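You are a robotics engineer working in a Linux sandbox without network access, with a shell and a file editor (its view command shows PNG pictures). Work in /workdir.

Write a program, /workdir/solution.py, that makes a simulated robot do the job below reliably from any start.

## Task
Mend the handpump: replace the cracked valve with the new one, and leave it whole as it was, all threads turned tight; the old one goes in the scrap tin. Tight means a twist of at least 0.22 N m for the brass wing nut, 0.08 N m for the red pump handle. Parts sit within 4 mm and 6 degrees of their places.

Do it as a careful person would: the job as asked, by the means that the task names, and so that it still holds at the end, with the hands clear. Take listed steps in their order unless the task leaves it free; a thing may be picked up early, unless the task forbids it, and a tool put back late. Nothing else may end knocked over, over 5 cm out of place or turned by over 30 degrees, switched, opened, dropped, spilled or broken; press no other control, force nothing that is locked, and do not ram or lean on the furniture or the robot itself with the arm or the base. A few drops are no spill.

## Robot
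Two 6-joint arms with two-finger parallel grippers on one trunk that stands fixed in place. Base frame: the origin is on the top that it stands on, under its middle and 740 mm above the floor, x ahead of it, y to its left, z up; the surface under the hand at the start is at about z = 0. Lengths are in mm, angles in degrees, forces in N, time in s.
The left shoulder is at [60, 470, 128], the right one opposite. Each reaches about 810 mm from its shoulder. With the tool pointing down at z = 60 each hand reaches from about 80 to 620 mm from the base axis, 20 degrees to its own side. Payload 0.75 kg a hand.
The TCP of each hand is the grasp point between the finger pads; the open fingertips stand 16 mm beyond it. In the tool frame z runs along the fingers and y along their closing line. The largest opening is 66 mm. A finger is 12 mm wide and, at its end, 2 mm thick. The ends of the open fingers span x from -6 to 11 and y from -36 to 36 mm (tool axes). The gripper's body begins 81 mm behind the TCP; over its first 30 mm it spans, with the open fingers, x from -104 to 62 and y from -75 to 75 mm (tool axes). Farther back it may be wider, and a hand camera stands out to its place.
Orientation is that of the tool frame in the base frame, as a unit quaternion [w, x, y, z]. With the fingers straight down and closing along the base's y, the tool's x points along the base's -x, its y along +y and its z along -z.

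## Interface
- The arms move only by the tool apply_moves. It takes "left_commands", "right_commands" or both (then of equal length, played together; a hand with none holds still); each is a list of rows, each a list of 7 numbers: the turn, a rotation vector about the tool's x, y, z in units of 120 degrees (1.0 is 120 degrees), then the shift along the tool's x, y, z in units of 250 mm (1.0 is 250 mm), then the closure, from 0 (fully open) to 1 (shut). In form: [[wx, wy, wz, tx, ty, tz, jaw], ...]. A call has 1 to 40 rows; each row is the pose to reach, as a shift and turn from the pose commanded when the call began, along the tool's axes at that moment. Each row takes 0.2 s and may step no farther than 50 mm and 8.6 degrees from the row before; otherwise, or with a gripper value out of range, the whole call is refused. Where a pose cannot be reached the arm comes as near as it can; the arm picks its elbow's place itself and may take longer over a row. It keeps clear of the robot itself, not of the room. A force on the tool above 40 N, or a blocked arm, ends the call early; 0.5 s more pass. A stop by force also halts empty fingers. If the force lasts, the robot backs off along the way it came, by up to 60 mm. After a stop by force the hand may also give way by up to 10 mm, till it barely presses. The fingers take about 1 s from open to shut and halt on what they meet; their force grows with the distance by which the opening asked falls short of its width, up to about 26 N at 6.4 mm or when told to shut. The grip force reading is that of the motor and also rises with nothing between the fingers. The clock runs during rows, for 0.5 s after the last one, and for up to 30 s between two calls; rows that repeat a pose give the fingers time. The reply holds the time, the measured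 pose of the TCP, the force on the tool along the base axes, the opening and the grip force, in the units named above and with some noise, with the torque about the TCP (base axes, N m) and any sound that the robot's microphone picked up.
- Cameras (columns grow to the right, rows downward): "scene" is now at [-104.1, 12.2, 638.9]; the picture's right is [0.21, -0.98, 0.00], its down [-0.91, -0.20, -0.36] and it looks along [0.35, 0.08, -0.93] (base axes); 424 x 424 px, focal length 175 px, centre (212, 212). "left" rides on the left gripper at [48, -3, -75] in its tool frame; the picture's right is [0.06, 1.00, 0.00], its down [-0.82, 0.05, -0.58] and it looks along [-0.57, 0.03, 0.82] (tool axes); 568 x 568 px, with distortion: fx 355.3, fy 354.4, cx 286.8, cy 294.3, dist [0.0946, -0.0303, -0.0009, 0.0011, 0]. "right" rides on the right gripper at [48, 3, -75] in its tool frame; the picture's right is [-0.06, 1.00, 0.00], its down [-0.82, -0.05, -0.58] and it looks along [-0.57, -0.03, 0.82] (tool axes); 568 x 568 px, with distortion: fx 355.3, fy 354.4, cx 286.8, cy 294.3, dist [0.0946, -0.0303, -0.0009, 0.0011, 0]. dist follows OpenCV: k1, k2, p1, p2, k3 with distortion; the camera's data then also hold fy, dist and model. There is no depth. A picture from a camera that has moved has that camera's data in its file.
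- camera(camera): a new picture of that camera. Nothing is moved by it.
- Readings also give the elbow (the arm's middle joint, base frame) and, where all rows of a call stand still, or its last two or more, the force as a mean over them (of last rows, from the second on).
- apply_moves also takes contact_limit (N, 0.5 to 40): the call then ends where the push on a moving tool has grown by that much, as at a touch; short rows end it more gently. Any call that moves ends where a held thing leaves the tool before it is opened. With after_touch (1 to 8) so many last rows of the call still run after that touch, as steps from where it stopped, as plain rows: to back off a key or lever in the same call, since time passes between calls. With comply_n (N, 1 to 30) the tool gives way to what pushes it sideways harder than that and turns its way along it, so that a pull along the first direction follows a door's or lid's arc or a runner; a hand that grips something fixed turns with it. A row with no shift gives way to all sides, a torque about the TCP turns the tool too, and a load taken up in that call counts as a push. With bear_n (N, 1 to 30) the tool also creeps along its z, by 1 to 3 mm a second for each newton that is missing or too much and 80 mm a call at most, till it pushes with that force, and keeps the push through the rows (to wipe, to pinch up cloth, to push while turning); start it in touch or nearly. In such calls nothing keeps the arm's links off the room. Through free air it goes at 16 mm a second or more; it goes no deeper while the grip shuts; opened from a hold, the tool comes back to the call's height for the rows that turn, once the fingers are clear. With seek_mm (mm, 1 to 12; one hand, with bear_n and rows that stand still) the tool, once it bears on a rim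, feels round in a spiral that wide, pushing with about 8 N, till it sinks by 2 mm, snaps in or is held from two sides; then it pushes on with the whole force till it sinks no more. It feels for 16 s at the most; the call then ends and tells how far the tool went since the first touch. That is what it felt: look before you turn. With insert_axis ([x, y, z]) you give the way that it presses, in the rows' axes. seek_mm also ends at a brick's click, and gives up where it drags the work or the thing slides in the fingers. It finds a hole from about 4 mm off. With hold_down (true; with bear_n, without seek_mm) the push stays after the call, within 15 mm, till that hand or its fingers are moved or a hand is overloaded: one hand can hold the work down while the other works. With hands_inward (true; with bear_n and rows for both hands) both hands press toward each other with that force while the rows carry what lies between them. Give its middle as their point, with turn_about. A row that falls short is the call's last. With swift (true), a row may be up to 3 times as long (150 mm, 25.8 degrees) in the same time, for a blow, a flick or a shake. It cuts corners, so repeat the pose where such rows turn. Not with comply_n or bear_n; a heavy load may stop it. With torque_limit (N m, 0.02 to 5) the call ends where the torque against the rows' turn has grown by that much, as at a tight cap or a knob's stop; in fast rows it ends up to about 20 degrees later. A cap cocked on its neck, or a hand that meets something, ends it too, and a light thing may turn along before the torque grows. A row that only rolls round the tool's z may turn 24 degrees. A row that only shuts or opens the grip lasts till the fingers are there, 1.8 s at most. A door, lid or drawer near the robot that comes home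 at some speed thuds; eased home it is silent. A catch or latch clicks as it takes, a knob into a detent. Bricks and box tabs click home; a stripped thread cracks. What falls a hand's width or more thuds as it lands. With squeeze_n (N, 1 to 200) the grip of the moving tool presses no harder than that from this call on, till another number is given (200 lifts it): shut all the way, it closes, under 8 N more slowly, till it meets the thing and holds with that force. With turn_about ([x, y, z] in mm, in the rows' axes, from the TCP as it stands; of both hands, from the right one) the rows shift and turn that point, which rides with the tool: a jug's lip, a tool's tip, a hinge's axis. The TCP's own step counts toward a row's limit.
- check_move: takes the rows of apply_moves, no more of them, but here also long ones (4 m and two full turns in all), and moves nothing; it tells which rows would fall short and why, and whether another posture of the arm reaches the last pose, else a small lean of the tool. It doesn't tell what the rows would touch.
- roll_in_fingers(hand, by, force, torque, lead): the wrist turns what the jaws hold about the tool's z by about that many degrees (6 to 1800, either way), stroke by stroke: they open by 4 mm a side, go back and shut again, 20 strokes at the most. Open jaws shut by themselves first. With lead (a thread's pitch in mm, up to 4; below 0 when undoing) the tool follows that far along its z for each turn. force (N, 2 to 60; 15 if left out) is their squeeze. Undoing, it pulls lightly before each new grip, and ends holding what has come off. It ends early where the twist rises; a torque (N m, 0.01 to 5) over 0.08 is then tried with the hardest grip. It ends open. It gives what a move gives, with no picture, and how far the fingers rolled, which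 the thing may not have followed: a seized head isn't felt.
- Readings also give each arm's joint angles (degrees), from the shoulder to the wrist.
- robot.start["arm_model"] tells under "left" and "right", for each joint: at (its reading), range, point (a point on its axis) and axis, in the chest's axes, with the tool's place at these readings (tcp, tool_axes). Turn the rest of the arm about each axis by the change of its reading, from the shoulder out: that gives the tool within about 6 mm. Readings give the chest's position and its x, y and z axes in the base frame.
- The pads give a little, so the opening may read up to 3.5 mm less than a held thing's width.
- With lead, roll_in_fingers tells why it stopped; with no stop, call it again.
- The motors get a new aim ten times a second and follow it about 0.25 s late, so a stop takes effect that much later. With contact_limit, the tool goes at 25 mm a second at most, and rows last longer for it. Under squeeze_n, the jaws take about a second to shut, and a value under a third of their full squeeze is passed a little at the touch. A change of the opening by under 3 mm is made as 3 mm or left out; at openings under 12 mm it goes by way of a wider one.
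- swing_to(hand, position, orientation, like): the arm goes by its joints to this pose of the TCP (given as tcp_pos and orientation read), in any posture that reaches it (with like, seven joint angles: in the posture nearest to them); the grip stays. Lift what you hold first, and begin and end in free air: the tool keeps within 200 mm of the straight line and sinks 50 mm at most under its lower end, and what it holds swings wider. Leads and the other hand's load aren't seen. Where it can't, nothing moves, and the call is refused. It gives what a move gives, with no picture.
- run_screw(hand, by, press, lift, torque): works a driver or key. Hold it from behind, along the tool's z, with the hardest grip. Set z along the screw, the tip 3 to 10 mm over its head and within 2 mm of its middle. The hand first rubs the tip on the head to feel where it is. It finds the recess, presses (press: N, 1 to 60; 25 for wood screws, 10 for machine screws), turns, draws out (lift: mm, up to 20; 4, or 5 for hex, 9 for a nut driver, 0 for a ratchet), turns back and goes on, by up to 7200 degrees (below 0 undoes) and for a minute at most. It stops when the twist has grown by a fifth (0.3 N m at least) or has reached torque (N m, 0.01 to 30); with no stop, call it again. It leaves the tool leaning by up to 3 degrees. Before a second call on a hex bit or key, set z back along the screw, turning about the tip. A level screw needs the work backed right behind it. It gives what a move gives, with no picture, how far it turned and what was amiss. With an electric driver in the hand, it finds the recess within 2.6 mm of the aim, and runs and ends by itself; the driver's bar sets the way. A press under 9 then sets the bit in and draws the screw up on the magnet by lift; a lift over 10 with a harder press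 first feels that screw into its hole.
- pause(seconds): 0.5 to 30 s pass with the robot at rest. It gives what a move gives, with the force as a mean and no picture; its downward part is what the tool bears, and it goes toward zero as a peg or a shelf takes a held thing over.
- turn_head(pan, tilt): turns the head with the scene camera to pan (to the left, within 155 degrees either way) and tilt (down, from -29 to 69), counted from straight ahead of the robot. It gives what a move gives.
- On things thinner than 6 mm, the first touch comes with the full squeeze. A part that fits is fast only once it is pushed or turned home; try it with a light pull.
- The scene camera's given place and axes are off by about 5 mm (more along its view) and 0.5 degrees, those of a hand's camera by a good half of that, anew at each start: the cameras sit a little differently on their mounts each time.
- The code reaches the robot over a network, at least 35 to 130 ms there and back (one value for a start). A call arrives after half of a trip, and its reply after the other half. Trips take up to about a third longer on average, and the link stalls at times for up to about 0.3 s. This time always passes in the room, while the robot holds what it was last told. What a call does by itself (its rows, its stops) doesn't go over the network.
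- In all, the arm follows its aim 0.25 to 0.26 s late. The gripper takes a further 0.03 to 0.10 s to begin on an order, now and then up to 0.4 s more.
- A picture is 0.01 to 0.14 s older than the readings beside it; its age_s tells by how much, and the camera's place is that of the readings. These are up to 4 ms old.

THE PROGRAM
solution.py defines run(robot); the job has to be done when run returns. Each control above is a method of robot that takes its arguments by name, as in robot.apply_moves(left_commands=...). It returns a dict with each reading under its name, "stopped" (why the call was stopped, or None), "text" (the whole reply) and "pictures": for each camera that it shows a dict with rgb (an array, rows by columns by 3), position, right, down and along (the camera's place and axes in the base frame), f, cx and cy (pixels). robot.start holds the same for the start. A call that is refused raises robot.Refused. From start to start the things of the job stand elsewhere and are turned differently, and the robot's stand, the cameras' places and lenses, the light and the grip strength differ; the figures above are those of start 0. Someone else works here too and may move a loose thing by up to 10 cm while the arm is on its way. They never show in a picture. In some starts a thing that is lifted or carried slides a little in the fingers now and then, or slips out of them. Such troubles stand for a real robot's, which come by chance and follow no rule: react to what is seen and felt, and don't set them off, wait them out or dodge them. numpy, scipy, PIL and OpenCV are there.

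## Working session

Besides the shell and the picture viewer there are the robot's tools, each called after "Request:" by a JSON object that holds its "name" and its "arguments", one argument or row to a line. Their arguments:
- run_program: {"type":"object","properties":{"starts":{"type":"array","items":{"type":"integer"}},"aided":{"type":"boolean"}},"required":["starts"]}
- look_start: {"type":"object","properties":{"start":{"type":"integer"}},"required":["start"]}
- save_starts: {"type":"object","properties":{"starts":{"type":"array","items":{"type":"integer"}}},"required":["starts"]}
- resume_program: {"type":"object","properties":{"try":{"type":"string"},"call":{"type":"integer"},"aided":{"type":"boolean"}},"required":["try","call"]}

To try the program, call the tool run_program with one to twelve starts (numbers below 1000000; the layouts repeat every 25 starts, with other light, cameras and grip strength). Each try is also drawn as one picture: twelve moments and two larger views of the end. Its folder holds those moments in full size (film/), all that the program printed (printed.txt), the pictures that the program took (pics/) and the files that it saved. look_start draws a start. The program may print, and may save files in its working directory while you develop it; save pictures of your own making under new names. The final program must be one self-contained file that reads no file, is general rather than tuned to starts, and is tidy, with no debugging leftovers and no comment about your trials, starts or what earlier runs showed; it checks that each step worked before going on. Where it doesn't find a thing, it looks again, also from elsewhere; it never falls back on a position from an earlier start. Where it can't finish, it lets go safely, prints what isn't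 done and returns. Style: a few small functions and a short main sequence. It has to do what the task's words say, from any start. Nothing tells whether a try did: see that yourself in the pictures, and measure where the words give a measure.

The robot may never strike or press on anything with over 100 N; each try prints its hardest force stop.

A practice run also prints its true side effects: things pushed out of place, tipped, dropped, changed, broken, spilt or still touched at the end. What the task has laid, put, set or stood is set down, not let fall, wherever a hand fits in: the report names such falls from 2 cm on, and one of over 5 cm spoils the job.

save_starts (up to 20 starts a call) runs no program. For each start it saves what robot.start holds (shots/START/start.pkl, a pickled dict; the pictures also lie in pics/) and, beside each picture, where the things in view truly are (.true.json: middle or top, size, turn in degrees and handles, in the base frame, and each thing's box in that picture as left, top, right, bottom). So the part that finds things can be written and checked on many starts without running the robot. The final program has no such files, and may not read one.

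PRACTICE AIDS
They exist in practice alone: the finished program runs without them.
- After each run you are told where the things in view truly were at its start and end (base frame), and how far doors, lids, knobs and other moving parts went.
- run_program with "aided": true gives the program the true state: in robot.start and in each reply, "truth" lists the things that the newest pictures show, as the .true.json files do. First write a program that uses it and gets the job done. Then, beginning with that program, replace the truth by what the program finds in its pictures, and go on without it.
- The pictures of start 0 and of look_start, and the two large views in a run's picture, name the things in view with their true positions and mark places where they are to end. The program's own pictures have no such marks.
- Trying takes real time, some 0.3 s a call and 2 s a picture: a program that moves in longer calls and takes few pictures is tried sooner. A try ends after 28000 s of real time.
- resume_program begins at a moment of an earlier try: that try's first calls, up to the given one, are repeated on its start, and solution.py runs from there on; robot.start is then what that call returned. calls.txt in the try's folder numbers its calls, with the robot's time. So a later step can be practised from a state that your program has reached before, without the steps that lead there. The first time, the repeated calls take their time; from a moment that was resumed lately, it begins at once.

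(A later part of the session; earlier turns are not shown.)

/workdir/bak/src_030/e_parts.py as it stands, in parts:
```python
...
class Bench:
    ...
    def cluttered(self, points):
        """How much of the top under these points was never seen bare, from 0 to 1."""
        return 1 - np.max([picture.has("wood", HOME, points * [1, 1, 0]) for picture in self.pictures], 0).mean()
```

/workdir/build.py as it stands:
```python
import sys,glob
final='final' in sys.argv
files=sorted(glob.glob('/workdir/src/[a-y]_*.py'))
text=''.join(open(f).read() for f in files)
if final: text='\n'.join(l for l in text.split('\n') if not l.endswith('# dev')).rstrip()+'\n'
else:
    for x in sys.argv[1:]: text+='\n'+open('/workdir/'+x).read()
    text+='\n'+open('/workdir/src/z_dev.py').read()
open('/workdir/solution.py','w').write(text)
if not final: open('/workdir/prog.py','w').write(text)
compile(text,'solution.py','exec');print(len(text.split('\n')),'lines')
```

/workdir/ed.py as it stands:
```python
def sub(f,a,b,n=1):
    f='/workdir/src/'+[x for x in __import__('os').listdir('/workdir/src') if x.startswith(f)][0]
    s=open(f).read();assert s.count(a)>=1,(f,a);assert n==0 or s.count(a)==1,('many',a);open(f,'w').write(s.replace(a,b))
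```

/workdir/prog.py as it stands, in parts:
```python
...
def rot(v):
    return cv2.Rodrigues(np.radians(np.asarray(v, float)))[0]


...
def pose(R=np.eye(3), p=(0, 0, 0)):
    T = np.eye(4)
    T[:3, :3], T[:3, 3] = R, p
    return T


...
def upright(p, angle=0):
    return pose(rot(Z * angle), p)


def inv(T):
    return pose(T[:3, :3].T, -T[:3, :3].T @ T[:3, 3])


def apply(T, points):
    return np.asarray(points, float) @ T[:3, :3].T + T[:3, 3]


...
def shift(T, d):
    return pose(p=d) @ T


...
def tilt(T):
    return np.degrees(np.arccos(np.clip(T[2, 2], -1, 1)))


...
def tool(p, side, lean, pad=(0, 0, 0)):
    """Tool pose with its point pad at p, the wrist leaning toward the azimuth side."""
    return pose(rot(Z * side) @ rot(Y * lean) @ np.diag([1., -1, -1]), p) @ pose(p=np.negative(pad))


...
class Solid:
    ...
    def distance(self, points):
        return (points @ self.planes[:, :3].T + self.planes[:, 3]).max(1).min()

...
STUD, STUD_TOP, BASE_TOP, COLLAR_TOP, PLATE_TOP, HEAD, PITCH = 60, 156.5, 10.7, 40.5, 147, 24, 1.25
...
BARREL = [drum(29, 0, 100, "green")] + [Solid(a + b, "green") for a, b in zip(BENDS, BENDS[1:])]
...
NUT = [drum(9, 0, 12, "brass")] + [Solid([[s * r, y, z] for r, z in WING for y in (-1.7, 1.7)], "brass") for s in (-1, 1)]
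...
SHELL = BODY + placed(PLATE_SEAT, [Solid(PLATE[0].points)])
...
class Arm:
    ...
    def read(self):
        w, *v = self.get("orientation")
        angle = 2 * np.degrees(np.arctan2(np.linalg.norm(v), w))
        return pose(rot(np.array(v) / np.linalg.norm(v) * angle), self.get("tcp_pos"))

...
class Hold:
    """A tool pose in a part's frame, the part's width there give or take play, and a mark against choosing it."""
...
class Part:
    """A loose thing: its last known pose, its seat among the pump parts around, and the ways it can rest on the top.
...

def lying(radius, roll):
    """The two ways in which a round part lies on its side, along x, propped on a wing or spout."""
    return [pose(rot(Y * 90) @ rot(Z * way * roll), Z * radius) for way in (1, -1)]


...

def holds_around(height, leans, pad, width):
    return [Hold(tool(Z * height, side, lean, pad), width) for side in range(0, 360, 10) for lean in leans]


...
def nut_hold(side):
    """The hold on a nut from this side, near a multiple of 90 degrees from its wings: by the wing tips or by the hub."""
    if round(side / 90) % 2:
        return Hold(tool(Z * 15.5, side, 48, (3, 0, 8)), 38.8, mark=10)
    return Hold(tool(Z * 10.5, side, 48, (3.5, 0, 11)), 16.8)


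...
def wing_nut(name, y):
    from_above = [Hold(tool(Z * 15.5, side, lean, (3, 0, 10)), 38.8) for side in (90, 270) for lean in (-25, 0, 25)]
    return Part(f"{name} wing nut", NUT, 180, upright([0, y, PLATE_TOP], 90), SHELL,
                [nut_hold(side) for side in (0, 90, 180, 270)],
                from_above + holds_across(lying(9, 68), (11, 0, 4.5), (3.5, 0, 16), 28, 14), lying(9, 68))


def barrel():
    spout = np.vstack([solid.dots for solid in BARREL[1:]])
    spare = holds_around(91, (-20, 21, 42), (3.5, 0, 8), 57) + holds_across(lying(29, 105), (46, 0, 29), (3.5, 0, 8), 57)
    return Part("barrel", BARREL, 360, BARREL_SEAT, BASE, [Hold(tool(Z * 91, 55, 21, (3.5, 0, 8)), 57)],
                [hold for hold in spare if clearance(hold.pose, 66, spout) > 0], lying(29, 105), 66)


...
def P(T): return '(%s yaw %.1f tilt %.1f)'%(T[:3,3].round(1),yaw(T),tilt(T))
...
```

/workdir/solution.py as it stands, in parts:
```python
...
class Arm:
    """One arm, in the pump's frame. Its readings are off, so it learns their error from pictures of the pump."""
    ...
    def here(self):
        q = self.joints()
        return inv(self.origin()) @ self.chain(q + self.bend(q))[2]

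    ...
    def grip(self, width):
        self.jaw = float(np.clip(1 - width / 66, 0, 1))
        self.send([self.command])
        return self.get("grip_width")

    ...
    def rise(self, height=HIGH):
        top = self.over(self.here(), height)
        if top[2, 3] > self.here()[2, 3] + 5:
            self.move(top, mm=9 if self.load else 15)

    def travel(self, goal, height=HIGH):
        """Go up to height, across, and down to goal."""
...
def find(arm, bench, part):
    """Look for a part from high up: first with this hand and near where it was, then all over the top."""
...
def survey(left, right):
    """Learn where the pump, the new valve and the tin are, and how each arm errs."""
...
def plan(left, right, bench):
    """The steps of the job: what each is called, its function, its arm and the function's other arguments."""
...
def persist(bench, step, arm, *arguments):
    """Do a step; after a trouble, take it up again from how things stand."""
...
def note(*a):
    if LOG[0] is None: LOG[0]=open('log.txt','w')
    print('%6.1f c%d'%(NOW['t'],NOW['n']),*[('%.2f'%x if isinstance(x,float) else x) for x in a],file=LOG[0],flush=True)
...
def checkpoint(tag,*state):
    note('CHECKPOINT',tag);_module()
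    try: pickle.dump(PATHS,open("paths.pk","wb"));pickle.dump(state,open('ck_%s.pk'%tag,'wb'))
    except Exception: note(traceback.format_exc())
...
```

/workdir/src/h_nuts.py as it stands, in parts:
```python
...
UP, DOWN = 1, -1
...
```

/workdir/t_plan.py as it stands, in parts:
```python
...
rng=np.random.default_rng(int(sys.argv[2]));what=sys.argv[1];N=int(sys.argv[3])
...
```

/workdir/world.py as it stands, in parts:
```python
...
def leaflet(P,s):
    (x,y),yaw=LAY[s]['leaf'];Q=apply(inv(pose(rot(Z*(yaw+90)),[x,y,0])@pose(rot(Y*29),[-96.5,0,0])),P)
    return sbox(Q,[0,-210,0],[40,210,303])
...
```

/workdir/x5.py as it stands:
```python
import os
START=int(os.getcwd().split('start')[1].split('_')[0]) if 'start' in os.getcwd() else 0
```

```bash
cd /workdir; ./lg 32 4 "CHECKP|take|place| grip |found|TROUBLE|GAVE|see .*nut|STOP" 200 n0 | cut -c1-200 | head -90
```

```text
472.4 c365 CHECKPOINT n0
472.4 c366 take right nut right 8.35 0 p[301.9 -253. 22.2] side -98 lean 48
482.7 c371 see right nut 0.79 [-0.01 0.02 1.02 0.18 0.16 -0.27] ([302.6 -249. -1.1] yaw -6.5 t0.0) T[nut [303, -248, 12] yaw 174.0 t0 z [0.0, 23.0]]
486.0 c374 grip right nut 38.80 [-0.14 -0.16 0.26 -0.3 -0.42 0.49] p[302.7 -252.9 21.1] side -96 lean 48 F[-1.0, -1.2, 2.8] M[-0.03, -0.02, -0.06] w38.9/33.2 T[nut [304, -248, 12] yaw 174.0 t0 z [0.0,
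505.7 c382 found right nut ([243.7 -371.8 9. ] yaw 131.6 t90.0) T[nut [236, -363, 9] yaw -140.0 t90 z [-7.0, 24.0]]
505.7 c382 CHECKPOINT n1
505.7 c383 take right nut right -4.69 189 p[230.6 -357. 18.4] side 131 lean 20
517.1 c387 see right nut 0.83 [0.6 -1.26 0.07 1.16 0.24 0.5 ] ([242.5 -372.2 8.8] yaw 130.0 t90.1) T[nut [236, -363, 9] yaw -140.0 t90 z [-7.0, 24.0]]
521.4 c391 grip right nut 28 [-0.47 -0.07 0.45 -0.18 1.27 0.94] p[228.4 -357.8 16. ] side 129 lean 20 F[1.4, 0.4, 2.0] M[-0.06, 0.03, 0.03] w9.0/33.1 T[nut [234, -380, 14] yaw 73.0 t52 z [-4.0, 32.0]]
522.8 c393 take right nut right -5.17 189 p[233.1 -361.1 20.3] side 62 lean 0
537.5 c398 see right nut 0.19 [1.23 -3.11 0.01 -4.79 -1.91 0.03] ([246.4 -368.9 8.8] yaw 126.7 t90.0) T[nut [226, -380, 9] yaw 71.0 t90 z [-7.0, 24.0]]
544.8 c402 found right nut ([236.6 -384. 9. ] yaw 158.6 t90.0) T[nut [226, -380, 9] yaw 71.0 t90 z [-7.0, 24.0]]
544.8 c403 take right nut right 8.27 66 p[214. -375.2 14.1] side 159 lean 42
554.2 c407 see right nut 0.74 [-0.55 -0.97 -0. -0.15 0.49 1.27] ([235.3 -383.8 8.6] yaw 160.1 t90.2) T[nut [226, -380, 9] yaw 71.0 t90 z [-7.0, 24.0]]
558.7 c411 grip right nut 28 [-0.07 0.14 -0.23 -0.04 0.32 -0.43] p[212.5 -375.4 13.5] side 160 lean 42 F[-1.0, -0.4, 4.0] M[0.09, -0.09, -0.07] w37.5/32.4 T[nut [227, -380, 9] yaw 71.0 t90 z [-7.0, 24
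558.7 c412 place right nut 12.00 ([270. -380. 0.] yaw -0.0 t0.0) p[268.2 -384.5 24.3] side -112 lean 48
582.5 c427 see right nut 0.82 [0.13 0.32 -1.39 0.81 1.16 -0.96] ([269.8 -375.8 -1. ] yaw -1.1 t0.3) T[nut [271, -375, 12] yaw -1.0 t0 z [0.0, 23.0]]
589.5 c432 take right nut right 8.51 0 p[269.7 -379.7 22.1] side -91 lean 48
595.9 c436 see right nut 0.81 [0.04 0.27 -0.03 0.11 -0.29 -0.25] ([269.9 -376.1 -1.2] yaw -1.1 t0.3) T[nut [271, -375, 12] yaw -1.0 t0 z [0.0, 23.0]]
600.6 c441 grip right nut 38.80 [0.27 -0.1 0.01 -0.16 -1.31 -0.04] p[270.1 -380.1 20.4] side -91 lean 48 F[1.1, -0.1, 2.0] M[-0.01, 0.03, 0.03] w38.9/32.8 T[nut [271, -375, 12] yaw -1.0 t0 z [0.0, 23.
619.1 c449 found right nut ([243.9 -370.4 9. ] yaw 91.5 t89.8) T[nut [244, -359, 9] yaw -1.0 t90 z [-7.0, 24.0]]
619.1 c449 CHECKPOINT n2
619.1 c450 take right nut right 6.77 66 p[243.1 -346.1 14.1] side 92 lean 42
627.3 c454 see right nut 0.83 [1.06 2.65 -0.19 -0.35 0.34 0.19] ([243.5 -370.2 8.8] yaw 88.6 t89.8) T[nut [244, -359, 9] yaw -1.0 t90 z [-7.0, 24.0]]
632.5 c459 grip right nut 28 [0.02 -0.18 -0.09 -0.63 -0.75 0.26] p[244.4 -345.8 12.6] side 90 lean 42 F[-0.3, -0.4, 0.4] M[0.05, 0.0, -0.02] w37.5/32.9 T[nut [245, -359, 9] yaw -1.0 t90 z [-6.0, 24.0]
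632.5 c460 place right nut 12.00 ([270. -380. 0.] yaw -0.0 t0.0) p[268.6 -383.4 24.4] side -112 lean 48
654.2 c474 see right nut 0.82 [0.14 0.45 -1.36 0.44 1.01 -1.08] ([270.9 -375.3 -1.1] yaw -1.5 t0.5) T[nut [272, -375, 12] yaw -2.0 t0 z [0.0, 23.0]]
660.7 c478 take right nut right 8.51 0 p[270.8 -379.2 22. ] side -92 lean 48
667.9 c483 see right nut 0.82 [-0.06 0.14 -0.76 0. 0.06 -0.34] ([270.9 -375.2 -1.4] yaw -2.3 t0.2) T[nut [272, -375, 12] yaw -2.0 t0 z [0.0, 23.0]]
672.1 c487 grip right nut 38.80 [0.02 -0.21 0.08 0.82 0.73 -0.26] p[270. -379.8 21. ] side -92 lean 48 F[0.9, 0.6, 3.9] M[0.01, -0.05, 0.05] w38.9/33.1 T[nut [271, -375, 12] yaw -2.0 t0 z [0.0, 23.0]]
691.6 c495 found right nut ([247.8 -368.9 9. ] yaw 115.7 t89.9) T[nut [244, -358, 9] yaw 25.0 t90 z [-7.0, 24.0]]
691.6 c495 CHECKPOINT n3
691.6 c496 take right nut right -4.92 189 p[239.1 -351.2 18.4] side 117 lean 20
702.8 c500 see right nut 0.73 [0.49 0.75 -0.03 0.09 0.13 -0.2 ] ([247.9 -369.1 8.9] yaw 114.4 t89.8) T[nut [244, -358, 9] yaw 25.0 t90 z [-7.0, 24.0]]
707.8 c505 grip right nut 28 [0.31 0.18 0.15 -0.1 -0.17 -0.26] p[242.2 -349.1 21.9] side 118 lean 20 F[-0.9, -2.2, 6.7] M[-0.08, -0.1, -0.01] w25.8/32.7 T[nut [252, -355, 10] yaw 24.0 t89 z [-7.0, 27.
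707.8 c507 place right nut -6.00 ([270. -380. 9.] yaw 60.0 t90.0) p[280.2 -362.1 21.9] side 62 lean 20
730.3 c523 see right nut 0.88 [2.22 5.37 -0.11 12.62 -4.84 -0.76] ([281.8 -389. 8.9] yaw 55.0 t90.2) T[nut [289, -380, 9] yaw -35.0 t90 z [-7.0, 24.0]]
736.8 c527 take right nut right -4.83 159 p[283. -387.1 18.1] side -126 lean 45
749.4 c532 see right nut 0.80 [-0.25 -1.05 -0.51 0.73 0.84 -1.52] ([281.2 -390.4 7.8] yaw 55.7 t90.1) T[nut [289, -380, 9] yaw -35.0 t90 z [-7.0, 24.0]]
755.3 c538 grip right nut 28 [-0.11 0.18 -0.03 0.24 0.64 -0.16] p[276.1 -381.8 16.6] side -124 lean 45 F[-2.6, 1.0, 5.8] M[0.12, 0.04, 0.02] w15.4/32.7 T[nut [291, -362, 9] yaw -36.0 t90 z [-7.0, 24.0
755.3 c539 place right nut -6.00 ([200. -380. 9.] yaw 60.0 t90.0) p[202.2 -376.2 17.9] side -119 lean 45
777.9 c555 see right nut 0.70 [0.15 0.06 -0.35 -0.66 1.07 14.97] ([209.3 -367.8 8.6] yaw 56.0 t88.7) T[nut [218, -357, 9] yaw -32.0 t90 z [-7.0, 24.0]]
784.7 c559 take right nut right -4.18 189 p[210.2 -366.1 17.9] side -121 lean 46
797.5 c564 see right nut 0.76 [-0.37 0.16 -0.51 0.52 0.37 0.74] ([210. -367.3 8. ] yaw 56.9 t89.1) T[nut [218, -357, 9] yaw -32.0 t90 z [-7.0, 24.0]]
802.0 c568 grip right nut 28 [-0.01 0.02 0.45 -0.29 -0.89 0.67] p[210.8 -364. 16.6] side -121 lean 46 F[0.3, 0.1, 3.3] M[-0.02, 0.04, 0.0] w15.4/32.9 T[nut [225, -344, 9] yaw -34.0 t89 z [-7.0, 24.0]]
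802.0 c569 place right nut -6.00 ([200. -380. 9.] yaw 60.0 t90.0) p[201.8 -377.1 17.5] side -120 lean 45
825.4 c587 see right nut 0.74 [0.77 2.95 0. 0.12 1.12 14.32] ([209.6 -365.1 8.4] yaw 53.6 t88.5) T[nut [218, -354, 9] yaw -33.0 t90 z [-7.0, 24.0]]
832.2 c591 take right nut right -4.13 189 p[210.5 -363.3 17.7] side -124 lean 46
844.0 c595 see right nut 0.83 [-0.5 0.16 -0.43 0.35 0.24 0.78] ([210.3 -364.5 8. ] yaw 54.9 t89.1) T[nut [218, -354, 9] yaw -33.0 t90 z [-7.0, 24.0]]
847.6 c599 TROUBLE the right hand leans on something p[206.7 -362.7 17. ] side -123 lean 46 F[-17.4, -14.2, 22.8] M[0.24, 0.83, 0.68] w53.4/3.2
847.6 c601 take right nut right -4.55 189 p[214.6 -357.1 19.9] side -126 lean 21
864.1 c607 see right nut 0.86 [-0.11 0.83 -0.16 0.16 -0.07 0.86] ([210.9 -363.9 8.1] yaw 55.2 t89.5) T[nut [218, -354, 9] yaw -33.0 t90 z [-7.0, 24.0]]
869.3 c612 grip right nut 28 [-0.12 0.03 0.08 0.69 0.43 -0.22] p[215.9 -356.1 23.6] side -128 lean 21 F[1.1, 0.6, 2.7] M[-0.05, -0.01, 0.0] w19.8/33.3 T[nut [223, -350, 15] yaw -49.0 t86 z [-6.0, 36.0
869.3 c613 place right nut -6.00 ([200. -380. 9.] yaw 30.0 t90.0) p[208.1 -375.2 24.5] side -151 lean 21
892.3 c631 see right nut 0.29 [3.91 10. -0.14 1.2 -0.72 3.76] ([207.3 -376. 9.3] yaw 17.8 t89.4) T[nut [227, -361, 8] yaw -87.0 t122 z [-6.0, 22.0]]
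899.2 c635 found right nut ([215.3 -364.7 9. ] yaw 11.6 t89.9) T[nut [227, -361, 8] yaw -87.0 t122 z [-6.0, 22.0]]
901.9 c637 take right nut right -3.65 189 p[213.1 -365.2 14. ] side -168 lean 42
914.9 c642 see right nut 0.31 [-2.14 -5.31 -0.02 0.55 -0.19 0.2 ] ([215.6 -365.3 9. ] yaw 17.3 t89.9) T[nut [227, -361, 8] yaw -87.0 t122 z [-6.0, 22.0]]
923.4 c645 found right nut ([215.3 -360.1 9.1] yaw -2.6 t90.0) T[nut [227, -361, 8] yaw -87.0 t122 z [-6.0, 22.0]]
923.4 c647 take right nut right -4.33 189 p[217.5 -360.2 18.4] side 177 lean 20
936.8 c651 see right nut 0.51 [-3.14 1.93 159.96 0.77 -0.6 0.14] ([215.4 -361. 9.4] yaw -155.5 t90.9) T[nut [227, -361, 8] yaw -87.0 t122 z [-6.0, 22.0]]
936.8 c651 TROUBLE no hand can get at the right nut p[218.9 -365.2 49.4] side 176 lean 20 F[0.6, 0.5, 0.9] w51.5/0.1
936.8 c651 TROUBLE no hand can get at the right nut p[218.9 -365.2 49.4] side 176 lean 20 F[0.6, 0.5, 0.9] w51.5/0.1
936.8 c651 TROUBLE no hand can get at the right nut p[218.9 -365.2 49.4] side 176 lean 20 F[0.6, 0.5, 0.9] w51.5/0.1
936.8 c651 TROUBLE no hand can get at the right nut p[218.9 -365.2 49.4] side 176 lean 20 F[0.6, 0.5, 0.9] w51.5/0.1
936.8 c651 TROUBLE no hand can get at the right nut p[218.9 -365.2 49.4] side 176 lean 20 F[0.6, 0.5, 0.9] w51.5/0.1
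936.8 c651 GAVE UP no hand can get at the right nut
975.1 c655 found right nut ([214.9 -359.9 9. ] yaw -2.1 t90.0) T[nut [227, -361, 8] yaw -87.0 t122 z [-6.0, 22.0]]
```

```bash
cd /workdir; cat > e2.py <<'E'
from ed import sub
s=open('src/e_parts.py').read()
i,j=s.index('def lying('),s.index('def holds_around')
s=s[:i]+'''def lying(shape, *angles):
    """The poses in which a fallen part rests along x, for these angles of tipping and rolling."""
    poses = [pose(rot(Y * tip) @ rot(Z * roll)) for tip, roll in angles]
    return [shift(T, -Z * min(apply(T, solid.points)[:, 2].min() for solid in shape)) for T in poses]


def holds_across(rests, height, *width):
    """Holds on a fallen part at this height of its axis, with the fingertips staying just above the top."""
    return [Hold(inv(rest) @ tool(point, side, lean, (3.5, 0, max(8, 17.5 - point[2]))), *width)
            for rest in rests for point in apply(rest, [Z * height]) for side in (0, 180) for lean in (-42, -20, 0, 20, 45)]


'''+s[j:]
open('src/e_parts.py','w').write(s)
sub('e','''    return Part(f"{name} wing nut", NUT, 180, upright([0, y, PLATE_TOP], 90), SHELL,
                [nut_hold(side) for side in (0, 90, 180, 270)],
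                from_above + holds_across(lying(9, 68), (11, 0, 4.5), (3.5, 0, 16), 28, 14), lying(9, 68))
''','''    fallen = lying(NUT, (90, 68), (90, -68), (90, 90), (123, 90))
    return Part(f"{name} wing nut", NUT, 180, upright([0, y, PLATE_TOP], 90), SHELL,
                [nut_hold(side) for side in (0, 90, 180, 270)], from_above + holds_across(fallen, 15.5, 37.5, 4), fallen)
''')
sub('e','''    spout = np.vstack([solid.dots for solid in BARREL[1:]])
    spare = holds_around(91, (-20, 21, 42), (3.5, 0, 8), 57) + holds_across(lying(29, 105), (46, 0, 29), (3.5, 0, 8), 57)
''','''    spout, fallen = np.vstack([solid.dots for solid in BARREL[1:]]), lying(BARREL, (90, 105), (90, -105))
    spare = holds_around(91, (-20, 21, 42), (3.5, 0, 8), 57) + holds_across(fallen, 46, 57)
''')
sub('e','> 0], lying(29, 105), 66)','> 0], fallen, 66)')
E
python3 e2.py; python3 build.py x5.py; cat t_plan.py; python3 -c "
from prog import *
print([P(T) for T in wing_nut('a',60).rests],[P(T) for T in barrel().rests])"
```

```text
1487 lines
# planner on displaced / fallen parts (kinematic)
import sys,time
from dry import *
rng=np.random.default_rng(int(sys.argv[2]));what=sys.argv[1];N=int(sys.argv[3])
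log=[];patch('note',lambda *a:log.append('%s%s:%.0f'%(a[2][0],'>' if a[4] else '!',a[3])+'(%s)'%re.sub(r'p\[.*\] side | lean','',a[5])) if a[0]=='take' else log.append('@%s t%s(%s)'%(re.sub(r'\. +',',',a[3][2:].split(']')[0].strip())[:-3],a[3].split('tilt ')[1][:-3],re.sub(r'p\[.*\] side | lean','',a[4]))) if a[0]=='place' else None)
for i in range(N):
    s=int(rng.integers(25));S0.update(s=s,bench=None,arms=[],rows=0)
    L,R=Arm(Rb,'left'),Arm(Rb,'right');b=prog.survey(L,R)
    b.nuts['left'].pose=upright([40,135,0],100);b.nuts['right'].pose=upright([300,-250,0],-90);b.piston.pose=upright([270,-380,0],25);b.old.pose=b.tin.pose
    b.barrel.pose=upright([45,-150,0],-35)
    part,arm={'barrel':(b.barrel,L),'valve':(b.new,L),'nutL':(b.nuts['left'],L),'nutR':(b.nuts['right'],R),'piston':(b.piston,R)}[what.rstrip('_')]
    home=part.pose
    while True:
        rest=part.rests[1+int(rng.integers(2))] if what[-1]=='_' else HOME
        T=upright(home[:3,3]+heading(rng.uniform(0,360))*rng.uniform(40,100),rng.uniform(0,360) if what[-1]=='_' else yaw(home)+rng.uniform(-30,30))@rest
        if part.bulk.distance(apply(inv(T),b.dots(part)))>8 and b.cluttered(apply(T,part.bulk.dots))<.01 and min(x.distance(T[None,:3,3]+Z*5) for x in [*placed(pose(p=-O),ROBOT),*BASE,*placed(b.tin.pose,[b.tin.bulk])])>10: break
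    part.pose=T;log.clear();t=time.time()
    try: prog.take(arm,b,part);r='ok'
    except Trouble as e: r='FAIL '+str(e)[:22]
    print(s,T[:2,3].astype(int),'%4.0f'%np.degrees(np.arctan2(T[1,2],T[0,2])) if what[-1]=='_' else '',r,'%.0fs'%(time.time()-t),' '.join(log)[:150])
for (tag,k),v in S0['worst'].items():
    if v[0]<3 and 'look_out' not in tag: print(tag,'|',k,'%.0f'%v[0],'s%d'%v[1],*v[2:])
['([0. 0. 0.] yaw -0.0 tilt 0.0)', '([0.  0.  8.9] yaw 0.0 tilt 90.0)', '([0.  0.  8.9] yaw -0.0 tilt 90.0)', '([0. 0. 9.] yaw 45.0 tilt 90.0)', '([ 0.   0.  14.1] yaw -90.0 tilt 123.0)'] ['([0. 0. 0.] yaw -0.0 tilt 0.0)', '([ 0.  0. 29.] yaw 180.0 tilt 90.0)', '([ 0.  0. 29.] yaw -180.0 tilt 90.0)']
```

```bash
cd /workdir; python3 - <<'E'
s=open('t_plan.py').read()
s=s.replace("int(rng.integers(2))]","int(rng.integers(len(part.rests)-1))]").replace(" and b.cluttered(apply(T,part.bulk.dots))<.01","").replace("print(s,T[:2,3].astype(int),","print(s,T[:2,3].astype(int),'t%.0f'%tilt(T),")
s=s.replace("and min(x.distance(T[None","and b.leaflet.distance(apply(T,part.bulk.dots))>5 and min(x.distance(T[None")
open('t_plan.py','w').write(s)
E
(timeout 500 python3 t_plan.py nutL_ 1 8 > v/a1.txt 2>&1 & timeout 500 python3 t_plan.py nutR_ 2 8 > v/a2.txt 2>&1; wait); cat v/a1.txt v/a2.txt | cut -c1-220
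```

```text
11 [ 86 120] t90  -18 ok 8s l>:-2(-18 45) @215,-130 t0(150 45) l!:18(60 48)
6 [-39 176] t90  147 ok 21s l>:-3(-33 20) @140,-40, t90(-90 20) l>:-5(90 45) @215,-130 t0(158 45) l!:13(90 48)
16 [123 149] t90 -166 ok 9s l>:6(-166 20) @-40,220 t90(-30 20) l!:10(-30 42)
20 [ -2 146] t90 -129 ok 29s l>:-22(51 13) @140,-40 t90(120 13) r>:-8(-60 45) @195,-158 t0(120 45) r>:1(-180 0) @215,-130 t0(176 0) l!:11(150 48)
13 [-30 130] t123  -89 FAIL no hand can get at the 32s 
1 [ 33 174] t90 -128 ok 39s l>:-15(52 20) @20,210, t90(120 20) l>:-3(-60 20) @-40,220, t90(-30 20) l>:1(-30 42) @20,210 t0(-22 48) l!:10(0 48)
11 [69 86] t90   77 ok 7s l>:-3(77 45) @80,120 t0(-52 45) l!:12(60 48)
17 [  6 209] t90   64 FAIL no hand can get at the 21s l>:-27(9 0) @140,-40, t90(20 0) r>:-8(-30 45) @215,-130 t0(142 45)
l pick_up/travel/fol left wing nut | limit -6 s11 [104, 114, 262] [46, 17, 72, 25, 130, -143]
l travel/rise/fol left wing nut | limit -29 s11 [85, 113, 262] [58, 20, 68, 6, 137, 9]
l bring/travel/fol left wing nut | limit -29 s11 [85, 113, 262] [58, 20, 68, 6, 137, 9]
l rest/travel/fol left wing nut | limit -18 s11 [79, 123, 262] [59, 16, 72, 4, 134, 2]
20 [ 273 -165] t90   33 ok 23s r>:-5(-147 20) @215,-130, t90(30 20) r>:-5(-150 45) @195,-158 t0(128 45) r!:8(-30 48)
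8 [ 226 -217] t90  152 ok 23s r>:-18(-28 20) @195,-158, t90(-60 20) r>:8(120 42) @215,-130 t0(-52 48) r!:8(-30 48)
5 [ 379 -266] t90  141 ok 0s r!:7(141 42)
0 [ 259 -191] t90  -39 ok 24s r>:-5(141 20) @215,-130, t90(30 20) r>:-5(-150 45) @195,-158 t0(112 45) r!:18(0 48)
21 [ 260 -163] t123  170 ok 7s r>:8(170 20) @300,-250 t90(-60 13) r!:9(120 42)
14 [ 336 -221] t90   73 ok 8s r>:6(-107 20) @215,-130 t90(-60 20) r!:10(120 42)
11 [ 224 -257] t90  -50 ok 22s r>:-11(130 20) @215,-130, t90(30 20) r>:-5(-150 45) @195,-158 t0(128 45) r!:8(-30 48)
10 [ 359 -298] t90  -61 ok 45s r>:-36(-61 45) @300,-250 t0(112 45) r>:-5(-180 0) @215,-130 t0(-21 0) r!:14(-60 48)
r rest/travel/fol right wing nut | limit -1 s0 [189, -197, 262] [65, 35, 39, -34, 128, -64]
r pick_up/travel/fol right wing nut | limit -11 s0 [196, -204, 262] [40, 38, 36, 40, 131, -111]
```

```bash
cd /workdir; cat > x9.py <<'E'
import os
START=int(os.getcwd().split('start')[1].split('_')[0]) if 'start' in os.getcwd() else 0
def guard(bench,*a):
    try: persist(bench,*a)
    except Trouble as t: note('GAVE UP',t)
def nut_test(L,R,b,steps):
    A=L if START==45 else R;nut=b.nuts[A.name];rng=np.random.default_rng(START);guard(b,*steps[A is R][1:]);fails=0
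    for k in range(30):
        if NOW['t']>2000 or fails>1: break
        checkpoint('n%d'%k,L,R,b)
        guard(b,take,A,nut)
        fails=0 if A.load else fails+1
        with suppress(Trouble):
            if A.load:
                lean,z=(-5,35) if k%2 else (rng.uniform(25,48),rng.uniform(70,160))
                if A is L: A.travel(tool((20,190,z),rng.uniform(-25,70),lean))
                else: A.travel(tool((250,-330,z),rng.uniform(-110,-50),lean))
                A.load=None;A.grip(52);nut.pose=upright(A.here()[:3,3]*[1,1,0]);A.rise()
            find(A,b,nut)
full=run
def run(robot):
    if START not in(45,47): return full(robot)
    L,R=Arm(robot,'left'),Arm(robot,'right');b=survey(L,R);nut_test(L,R,b,plan(L,R,b))
    for arm in (L,R): rest(arm)
E
python3 build.py x9.py; LIM=3 ./dr "6" "14"; sed -n '/^def best_side/,/^def grip_nut/p' src/h_nuts.py; python3 -m pyflakes solution.py 2>/dev/null | head
```

```text
1509 lines

6 rows 3569
14 rows 3564
def best_side(arm, nut, way):
    """The side from which a nut can be turned farthest. Fingers on the wing tips bite better early than late."""
    first, early = SIDES[arm.name][way == DOWN], 6 * (way == DOWN)
    tips = nut_hold(first - yaw(nut.pose)).width > 30
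    late, beyond = 6 if tips else 12, 4 * (tips and way == DOWN and nut.gap < NEAR)
    return first + way * max((way * (yaw(nut.pose) - first) + late) % 90 - late - early, -beyond)


def face_nut(arm, nut, way):
    """Bring the open hand before a nut, ready to turn it this way; gives the side."""
    for again in range(5):
        side = np.clip(best_side(arm, nut, way), *SIDES[arm.name])
        arm.move(arm.here() if again else before(arm.here()), before(nut.pose @ nut_hold(side - yaw(nut.pose)).pose), deg=8)
        if see_nut(arm, nut) and abs(best_side(arm, nut, way) - side) < 8:
            return best_side(arm, nut, way)
    raise Trouble(f"the {nut.name} is not to be seen on its stud")


def grip_nut(arm, nut, hold):
```

Request:
{"name": "run_program", "arguments": {
  "starts": [31,32,33,36,37,39,40,41,43,44,45,47],
  "aided": true
}}

```text
start 31: the program ran to its end; ended at 2337 s after 1933 calls; force stops 0; side effects: none; picture: runs/033_start31/film.png
truly, at the start (base frame, mm): new valve middle [155.0, 259.0, 11.0], turned -171.0 degrees; pump barrel middle [105.0, 80.0, 85.0], turned -90.0 degrees; pump piston middle [130.0, 80.0, 130.0], turned -90.0 degrees; pump head plate middle [130.0, 80.0, 141.0], turned -90.0 degrees; brass wing nut middle [130.0, 140.0, 158.0], turned -90.0 degrees; brass wing nut middle [130.0, 20.0, 158.0], turned -90.0 degrees; red pump handle middle [130.0, 80.0, 215.0], turned -90.0 degrees; cis scrap top [120.0, -265.0, 4.0], turned -107.0 degrees; leaflet middle [384.0, 381.0, 133.0], turned -96.0 degrees; scrap tin middle [120.0, -265.0, 15.0], turned -107.0 degrees; press ring middle [280.0, -160.0, 18.0], turned -98.0 degrees
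truly, at the end (base frame, mm): pump barrel middle [106.0, 79.0, 85.0], turned -90.0 degrees; pump piston middle [131.0, 78.0, 131.0], turned -91.0 degrees; pump head plate middle [129.0, 79.0, 141.0], turned -91.0 degrees; brass wing nut middle [130.0, 140.0, 159.0], turned -71.0 degrees; brass wing nut middle [130.0, 20.0, 158.0], turned 103.0 degrees; red pump handle middle [128.0, 78.0, 215.0], turned -91.0 degrees; cracked valve middle [117.0, -269.0, 15.0], turned 79.0 degrees; cis scrap top [120.0, -265.0, 4.0], turned -107.0 degrees; leaflet middle [384.0, 381.0, 133.0], turned -96.0 degrees; press ring middle [280.0, -160.0, 18.0], turned -98.0 degrees; scrap tin middle [120.0, -265.0, 15.0], turned -107.0 degrees
t 2336.7

start 32: the program ran to its end; ended at 2291 s after 1896 calls; force stops 0; side effects: none; picture: runs/033_start32/film.png
truly, at the start (base frame, mm): new valve middle [161.0, 278.0, 11.0], turned 22.0 degrees; pump barrel middle [105.0, 80.0, 85.0], turned -90.0 degrees; pump head plate middle [130.0, 80.0, 141.0], turned -90.0 degrees; brass wing nut middle [130.0, 140.0, 158.0], turned -90.0 degrees; brass wing nut middle [130.0, 20.0, 158.0], turned -90.0 degrees; red pump handle middle [130.0, 80.0, 215.0], turned -90.0 degrees; cis scrap top [164.0, -279.0, 4.0], turned -77.0 degrees; leaflet middle [393.0, 299.0, 133.0], turned -94.0 degrees; scrap tin middle [164.0, -279.0, 15.0], turned -77.0 degrees; press ring middle [280.0, -160.0, 18.0], turned -98.0 degrees
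truly, at the end (base frame, mm): pump barrel middle [106.0, 78.0, 85.0], turned -89.0 degrees; pump piston middle [131.0, 80.0, 130.0], turned -90.0 degrees; pump head plate middle [130.0, 81.0, 141.0], turned -90.0 degrees; brass wing nut middle [130.0, 140.0, 159.0], turned -74.0 degrees; brass wing nut middle [130.0, 20.0, 158.0], turned -149.0 degrees; red pump handle middle [131.0, 80.0, 215.0], turned -90.0 degrees; cracked valve middle [164.0, -272.0, 15.0], turned -153.0 degrees; cis scrap top [164.0, -279.0, 4.0], turned -77.0 degrees; leaflet middle [393.0, 299.0, 133.0], turned -94.0 degrees; scrap tin middle [164.0, -279.0, 15.0], turned -77.0 degrees; press ring middle [280.0, -160.0, 18.0], turned -98.0 degrees
t 2290.7

start 33: the program ran to its end; ended at 2185 s after 1762 calls; force stops 0; side effects: none; picture: runs/033_start33/film.png
truly, at the start (base frame, mm): new valve middle [161.0, 218.0, 11.0], turned -44.0 degrees; pump barrel middle [105.0, 80.0, 85.0], turned -90.0 degrees; pump piston middle [130.0, 80.0, 130.0], turned -90.0 degrees; pump head plate middle [130.0, 80.0, 141.0], turned -90.0 degrees; brass wing nut middle [130.0, 140.0, 158.0], turned -90.0 degrees; brass wing nut middle [130.0, 20.0, 158.0], turned -90.0 degrees; red pump handle middle [130.0, 80.0, 215.0], turned -90.0 degrees; cis scrap top [69.0, -219.0, 4.0], turned -121.0 degrees; leaflet middle [403.0, 373.0, 133.0], turned -83.0 degrees; press ring middle [280.0, -160.0, 18.0], turned -98.0 degrees
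truly, at the end (base frame, mm): pump barrel middle [106.0, 79.0, 85.0], turned -89.0 degrees; pump piston middle [130.0, 81.0, 130.0], turned -90.0 degrees; pump head plate middle [130.0, 81.0, 141.0], turned -91.0 degrees; brass wing nut middle [130.0, 140.0, 158.0], turned -114.0 degrees; brass wing nut middle [130.0, 20.0, 158.0], turned -118.0 degrees; red pump handle middle [130.0, 81.0, 215.0], turned -90.0 degrees; cracked valve middle [64.0, -223.0, 15.0], turned 43.0 degrees; cis scrap top [68.0, -218.0, 4.0], turned -121.0 degrees; leaflet middle [403.0, 373.0, 133.0], turned -83.0 degrees; press ring middle [280.0, -160.0, 18.0], turned -98.0 degrees; scrap tin middle [68.0, -218.0, 15.0], turned -121.0 degrees
t 2184.9

start 36: the program ran to its end; ended at 2220 s after 1752 calls; force stops 0; side effects: none; picture: runs/033_start36/film.png
truly, at the start (base frame, mm): new valve middle [163.0, 338.0, 11.0], turned -173.0 degrees; pump barrel middle [105.0, 80.0, 85.0], turned -90.0 degrees; pump piston middle [130.0, 80.0, 130.0], turned -90.0 degrees; pump head plate middle [130.0, 80.0, 141.0], turned -90.0 degrees; brass wing nut middle [130.0, 140.0, 158.0], turned -90.0 degrees; brass wing nut middle [130.0, 20.0, 158.0], turned -90.0 degrees; red pump handle middle [130.0, 80.0, 215.0], turned -90.0 degrees; cis scrap top [156.0, -226.0, 4.0], turned -101.0 degrees; leaflet middle [420.0, 417.0, 133.0], turned -92.0 degrees; scrap tin middle [156.0, -226.0, 15.0], turned -101.0 degrees; press ring middle [280.0, -160.0, 18.0], turned -98.0 degrees
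truly, at the end (base frame, mm): pump barrel middle [106.0, 79.0, 85.0], turned -90.0 degrees; pump piston middle [131.0, 80.0, 130.0], turned -89.0 degrees; pump head plate middle [130.0, 81.0, 141.0], turned -90.0 degrees; brass wing nut middle [130.0, 140.0, 158.0], turned -112.0 degrees; brass wing nut middle [130.0, 20.0, 158.0], turned -126.0 degrees; red pump handle middle [131.0, 80.0, 215.0], turned -89.0 degrees; cracked valve middle [152.0, -227.0, 15.0], turned 83.0 degrees; cis scrap top [156.0, -226.0, 4.0], turned -101.0 degrees; leaflet middle [420.0, 417.0, 133.0], turned -92.0 degrees; scrap tin middle [156.0, -226.0, 15.0], turned -101.0 degrees; press ring middle [280.0, -160.0, 18.0], turned -98.0 degrees
t 2220.2

start 37: the program ran to its end; ended at 1332 s after 1041 calls; force stops 0; side effects: none; picture: runs/033_start37/film.png
truly, at the start (base frame, mm): new valve middle [217.0, 246.0, 11.0], turned 177.0 degrees; pump barrel middle [105.0, 80.0, 85.0], turned -90.0 degrees; pump piston middle [130.0, 80.0, 130.0], turned -90.0 degrees; pump head plate middle [130.0, 80.0, 141.0], turned -90.0 degrees; brass wing nut middle [130.0, 140.0, 158.0], turned -90.0 degrees; brass wing nut middle [130.0, 20.0, 158.0], turned -90.0 degrees; red pump handle middle [130.0, 80.0, 215.0], turned -90.0 degrees; cis scrap top [110.0, -185.0, 4.0], turned -127.0 degrees; leaflet middle [403.0, 410.0, 133.0], turned -87.0 degrees; press ring middle [280.0, -160.0, 18.0], turned -98.0 degrees
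truly, at the end (base frame, mm): pump barrel middle [105.0, 78.0, 85.0], turned -88.0 degrees; pump piston middle [401.0, -300.0, 80.0], turned -68.0 degrees; pump head plate middle [401.0, -301.0, 30.0], turned -91.0 degrees; brass wing nut middle [101.0, 214.0, 12.0], turned -121.0 degrees; brass wing nut middle [431.0, -170.0, 12.0], turned 178.0 degrees; red pump handle middle [401.0, -300.0, 164.0], turned -68.0 degrees; cracked valve middle [108.0, -185.0, 15.0], turned 61.0 degrees; cis scrap top [110.0, -185.0, 4.0], turned -127.0 degrees; leaflet middle [403.0, 410.0, 133.0], turned -87.0 degrees; press ring middle [280.0, -160.0, 18.0], turned -98.0 degrees; scrap tin middle [110.0, -185.0, 15.0], turned -127.0 degrees
Stopped: the piston was not found. Not done: fit the piston and the plate, turn the handle clear of the studs, screw on the left wing nut, screw on the right wing nut and tighten both, leave the handle as it was.
t 1332.2

start 39: the program ran to its end; ended at 2247 s after 1789 calls; force stops 0; side effects: none; picture: runs/033_start39/film.png
truly, at the start (base frame, mm): pump barrel middle [105.0, 80.0, 85.0], turned -90.0 degrees; pump head plate middle [130.0, 80.0, 141.0], turned -90.0 degrees; cis scrap top [70.0, -256.0, 4.0], turned -78.0 degrees; leaflet middle [374.0, 365.0, 133.0], turned -74.0 degrees; press ring middle [280.0, -160.0, 18.0], turned -98.0 degrees; scrap tin middle [70.0, -256.0, 15.0], turned -78.0 degrees
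truly, at the end (base frame, mm): pump barrel middle [106.0, 79.0, 85.0], turned -90.0 degrees; pump piston middle [131.0, 80.0, 130.0], turned -89.0 degrees; pump head plate middle [130.0, 80.0, 141.0], turned -90.0 degrees; brass wing nut middle [130.0, 140.0, 159.0], turned -70.0 degrees; brass wing nut middle [130.0, 20.0, 158.0], turned -155.0 degrees; red pump handle middle [131.0, 80.0, 215.0], turned -89.0 degrees; cracked valve middle [74.0, -264.0, 15.0], turned 110.0 degrees; cis scrap top [70.0, -256.0, 4.0], turned -78.0 degrees; leaflet middle [374.0, 365.0, 133.0], turned -74.0 degrees; press ring middle [280.0, -160.0, 18.0], turned -98.0 degrees; scrap tin middle [70.0, -256.0, 15.0], turned -78.0 degrees
t 2246.8

start 40: the program ran to its end; ended at 2078 s after 1644 calls; force stops 0; side effects: none; picture: runs/033_start40/film.png
truly, at the start (base frame, mm): new valve middle [205.0, 338.0, 11.0], turned -48.0 degrees; pump barrel middle [105.0, 80.0, 85.0], turned -90.0 degrees; pump head plate middle [130.0, 80.0, 141.0], turned -90.0 degrees; red pump handle middle [130.0, 80.0, 215.0], turned -90.0 degrees; leaflet middle [411.0, 370.0, 133.0], turned -79.0 degrees; press ring middle [280.0, -160.0, 18.0], turned -98.0 degrees
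truly, at the end (base frame, mm): pump barrel middle [107.0, 80.0, 85.0], turned -90.0 degrees; pump piston middle [132.0, 79.0, 131.0], turned -92.0 degrees; pump head plate middle [131.0, 80.0, 141.0], turned -90.0 degrees; brass wing nut middle [130.0, 140.0, 159.0], turned -72.0 degrees; brass wing nut middle [130.0, 20.0, 158.0], turned -157.0 degrees; red pump handle middle [131.0, 80.0, 215.0], turned -92.0 degrees; cracked valve middle [-2.0, -228.0, 15.0], turned 69.0 degrees; cis scrap top [-6.0, -233.0, 4.0], turned -54.0 degrees; leaflet middle [411.0, 370.0, 133.0], turned -79.0 degrees; press ring middle [280.0, -160.0, 18.0], turned -98.0 degrees
t 2077.6

start 41: the program ran to its end; ended at 2189 s after 1723 calls; force stops 0; side effects: none; picture: runs/033_start41/film.png
truly, at the start (base frame, mm): new valve middle [72.0, 197.0, 11.0], turned 92.0 degrees; pump barrel middle [105.0, 80.0, 85.0], turned -90.0 degrees; pump piston middle [130.0, 80.0, 130.0], turned -90.0 degrees; pump head plate middle [130.0, 80.0, 141.0], turned -90.0 degrees; brass wing nut middle [130.0, 140.0, 158.0], turned -90.0 degrees; brass wing nut middle [130.0, 20.0, 158.0], turned -90.0 degrees; red pump handle middle [130.0, 80.0, 215.0], turned -90.0 degrees; cis scrap top [152.0, -214.0, 4.0], turned -112.0 degrees; leaflet middle [446.0, 307.0, 133.0], turned -97.0 degrees; scrap tin middle [152.0, -214.0, 15.0], turned -112.0 degrees; press ring middle [280.0, -160.0, 18.0], turned -98.0 degrees
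truly, at the end (base frame, mm): pump barrel middle [106.0, 79.0, 85.0], turned -90.0 degrees; pump piston middle [130.0, 78.0, 130.0], turned -90.0 degrees; pump head plate middle [130.0, 79.0, 141.0], turned -91.0 degrees; brass wing nut middle [130.0, 140.0, 159.0], turned -71.0 degrees; brass wing nut middle [130.0, 20.0, 158.0], turned -152.0 degrees; red pump handle middle [130.0, 78.0, 215.0], turned -90.0 degrees; cracked valve middle [149.0, -215.0, 15.0], turned 74.0 degrees; cis scrap top [152.0, -214.0, 4.0], turned -112.0 degrees; press ring middle [280.0, -160.0, 18.0], turned -98.0 degrees; scrap tin middle [152.0, -214.0, 15.0], turned -112.0 degrees; leaflet middle [446.0, 307.0, 133.0], turned -97.0 degrees
t 2189.4

start 43: the program ran to its end; ended at 2166 s after 1684 calls; force stops 0; side effects: none; picture: runs/033_start43/film.png
truly, at the start (base frame, mm): new valve middle [339.0, 75.0, 11.0], turned 175.0 degrees; pump barrel middle [105.0, 80.0, 85.0], turned -90.0 degrees; pump head plate middle [130.0, 80.0, 141.0], turned -90.0 degrees; red pump handle middle [130.0, 80.0, 215.0], turned -90.0 degrees; cis scrap top [141.0, -187.0, 4.0], turned -119.0 degrees; leaflet middle [363.0, 408.0, 133.0], turned -81.0 degrees; press ring middle [280.0, -160.0, 18.0], turned -98.0 degrees
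truly, at the end (base frame, mm): pump barrel middle [104.0, 80.0, 85.0], turned -90.0 degrees; pump piston middle [129.0, 80.0, 130.0], turned -91.0 degrees; pump head plate middle [130.0, 81.0, 141.0], turned -90.0 degrees; brass wing nut middle [130.0, 140.0, 158.0], turned -107.0 degrees; brass wing nut middle [130.0, 20.0, 158.0], turned -119.0 degrees; red pump handle middle [129.0, 80.0, 215.0], turned -91.0 degrees; cracked valve middle [139.0, -193.0, 15.0], turned 60.0 degrees; cis scrap top [141.0, -187.0, 4.0], turned -119.0 degrees; leaflet middle [363.0, 408.0, 133.0], turned -81.0 degrees; press ring middle [280.0, -160.0, 18.0], turned -98.0 degrees; scrap tin middle [141.0, -187.0, 15.0], turned -119.0 degrees
t 2165.7

start 44: the program ran to its end; ended at 2214 s after 1763 calls; force stops 0; side effects: none; picture: runs/033_start44/film.png
truly, at the start (base frame, mm): pump barrel middle [105.0, 80.0, 85.0], turned -90.0 degrees; pump head plate middle [130.0, 80.0, 141.0], turned -90.0 degrees; leaflet middle [352.0, 369.0, 133.0], turned -100.0 degrees; scrap tin middle [166.0, -299.0, 15.0], turned -51.0 degrees; press ring middle [280.0, -160.0, 18.0], turned -98.0 degrees
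truly, at the end (base frame, mm): pump barrel middle [106.0, 79.0, 85.0], turned -89.0 degrees; pump piston middle [131.0, 80.0, 130.0], turned -90.0 degrees; pump head plate middle [131.0, 81.0, 141.0], turned -90.0 degrees; brass wing nut middle [130.0, 140.0, 159.0], turned -56.0 degrees; brass wing nut middle [130.0, 20.0, 158.0], turned -158.0 degrees; red pump handle middle [131.0, 80.0, 215.0], turned -90.0 degrees; cracked valve middle [162.0, -299.0, 15.0], turned 39.0 degrees; cis scrap top [166.0, -299.0, 4.0], turned -51.0 degrees; leaflet middle [352.0, 369.0, 133.0], turned -100.0 degrees; scrap tin middle [166.0, -299.0, 15.0], turned -51.0 degrees; press ring middle [280.0, -160.0, 18.0], turned -98.0 degrees
t 2214.1

start 45: the program ran to its end; ended at 484 s after 303 calls; force stops 0; side effects: none; picture: runs/033_start45/film.png
truly, at the start (base frame, mm): new valve middle [142.0, 261.0, 11.0], turned -163.0 degrees; pump barrel middle [105.0, 80.0, 85.0], turned -90.0 degrees; pump piston middle [130.0, 80.0, 130.0], turned -90.0 degrees; pump head plate middle [130.0, 80.0, 141.0], turned -90.0 degrees; brass wing nut middle [130.0, 20.0, 158.0], turned -90.0 degrees; red pump handle middle [130.0, 80.0, 215.0], turned -90.0 degrees; cis scrap top [100.0, -227.0, 4.0], turned -122.0 degrees; leaflet middle [358.0, 343.0, 133.0], turned -99.0 degrees; press ring middle [280.0, -160.0, 18.0], turned -98.0 degrees; scrap tin middle [100.0, -227.0, 15.0], turned -122.0 degrees
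truly, at the end (base frame, mm): new valve middle [142.0, 261.0, 11.0], turned -163.0 degrees; pump barrel middle [105.0, 80.0, 85.0], turned -90.0 degrees; pump piston middle [130.0, 80.0, 130.0], turned -90.0 degrees; pump head plate middle [130.0, 80.0, 141.0], turned -90.0 degrees; brass wing nut middle [214.0, 351.0, 12.0], turned 51.0 degrees; brass wing nut middle [130.0, 20.0, 158.0], turned -90.0 degrees; red pump handle middle [130.0, 80.0, 215.0], turned -90.0 degrees; cis scrap top [100.0, -227.0, 4.0], turned -122.0 degrees; leaflet middle [358.0, 343.0, 133.0], turned -99.0 degrees; press ring middle [280.0, -160.0, 18.0], turned -98.0 degrees; scrap tin middle [100.0, -227.0, 15.0], turned -122.0 degrees
t 483.9

start 47: the program ran to its end; ended at 2433 s after 1501 calls; force stops 0; side effects: none; picture: runs/033_start47/film.png
truly, at the start (base frame, mm): pump barrel middle [105.0, 80.0, 85.0], turned -90.0 degrees; pump head plate middle [130.0, 80.0, 141.0], turned -90.0 degrees; leaflet middle [330.0, 341.0, 133.0], turned -102.0 degrees; press ring middle [280.0, -160.0, 18.0], turned -98.0 degrees
truly, at the end (base frame, mm): new valve middle [102.0, 314.0, 11.0], turned 174.0 degrees; pump barrel middle [105.0, 80.0, 85.0], turned -90.0 degrees; pump piston middle [130.0, 79.0, 131.0], turned -111.0 degrees; pump head plate middle [129.0, 80.0, 141.0], turned -90.0 degrees; brass wing nut middle [130.0, 140.0, 158.0], turned -90.0 degrees; brass wing nut middle [387.0, -266.0, 12.0], turned -75.0 degrees; red pump handle middle [130.0, 80.0, 215.0], turned -111.0 degrees; cis scrap top [65.0, -227.0, 4.0], turned -104.0 degrees; leaflet middle [330.0, 341.0, 133.0], turned -102.0 degrees; press ring middle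 [280.0, -160.0, 18.0], turned -98.0 degrees; scrap tin middle [65.0, -227.0, 15.0], turned -104.0 degrees
t 2432.5
```

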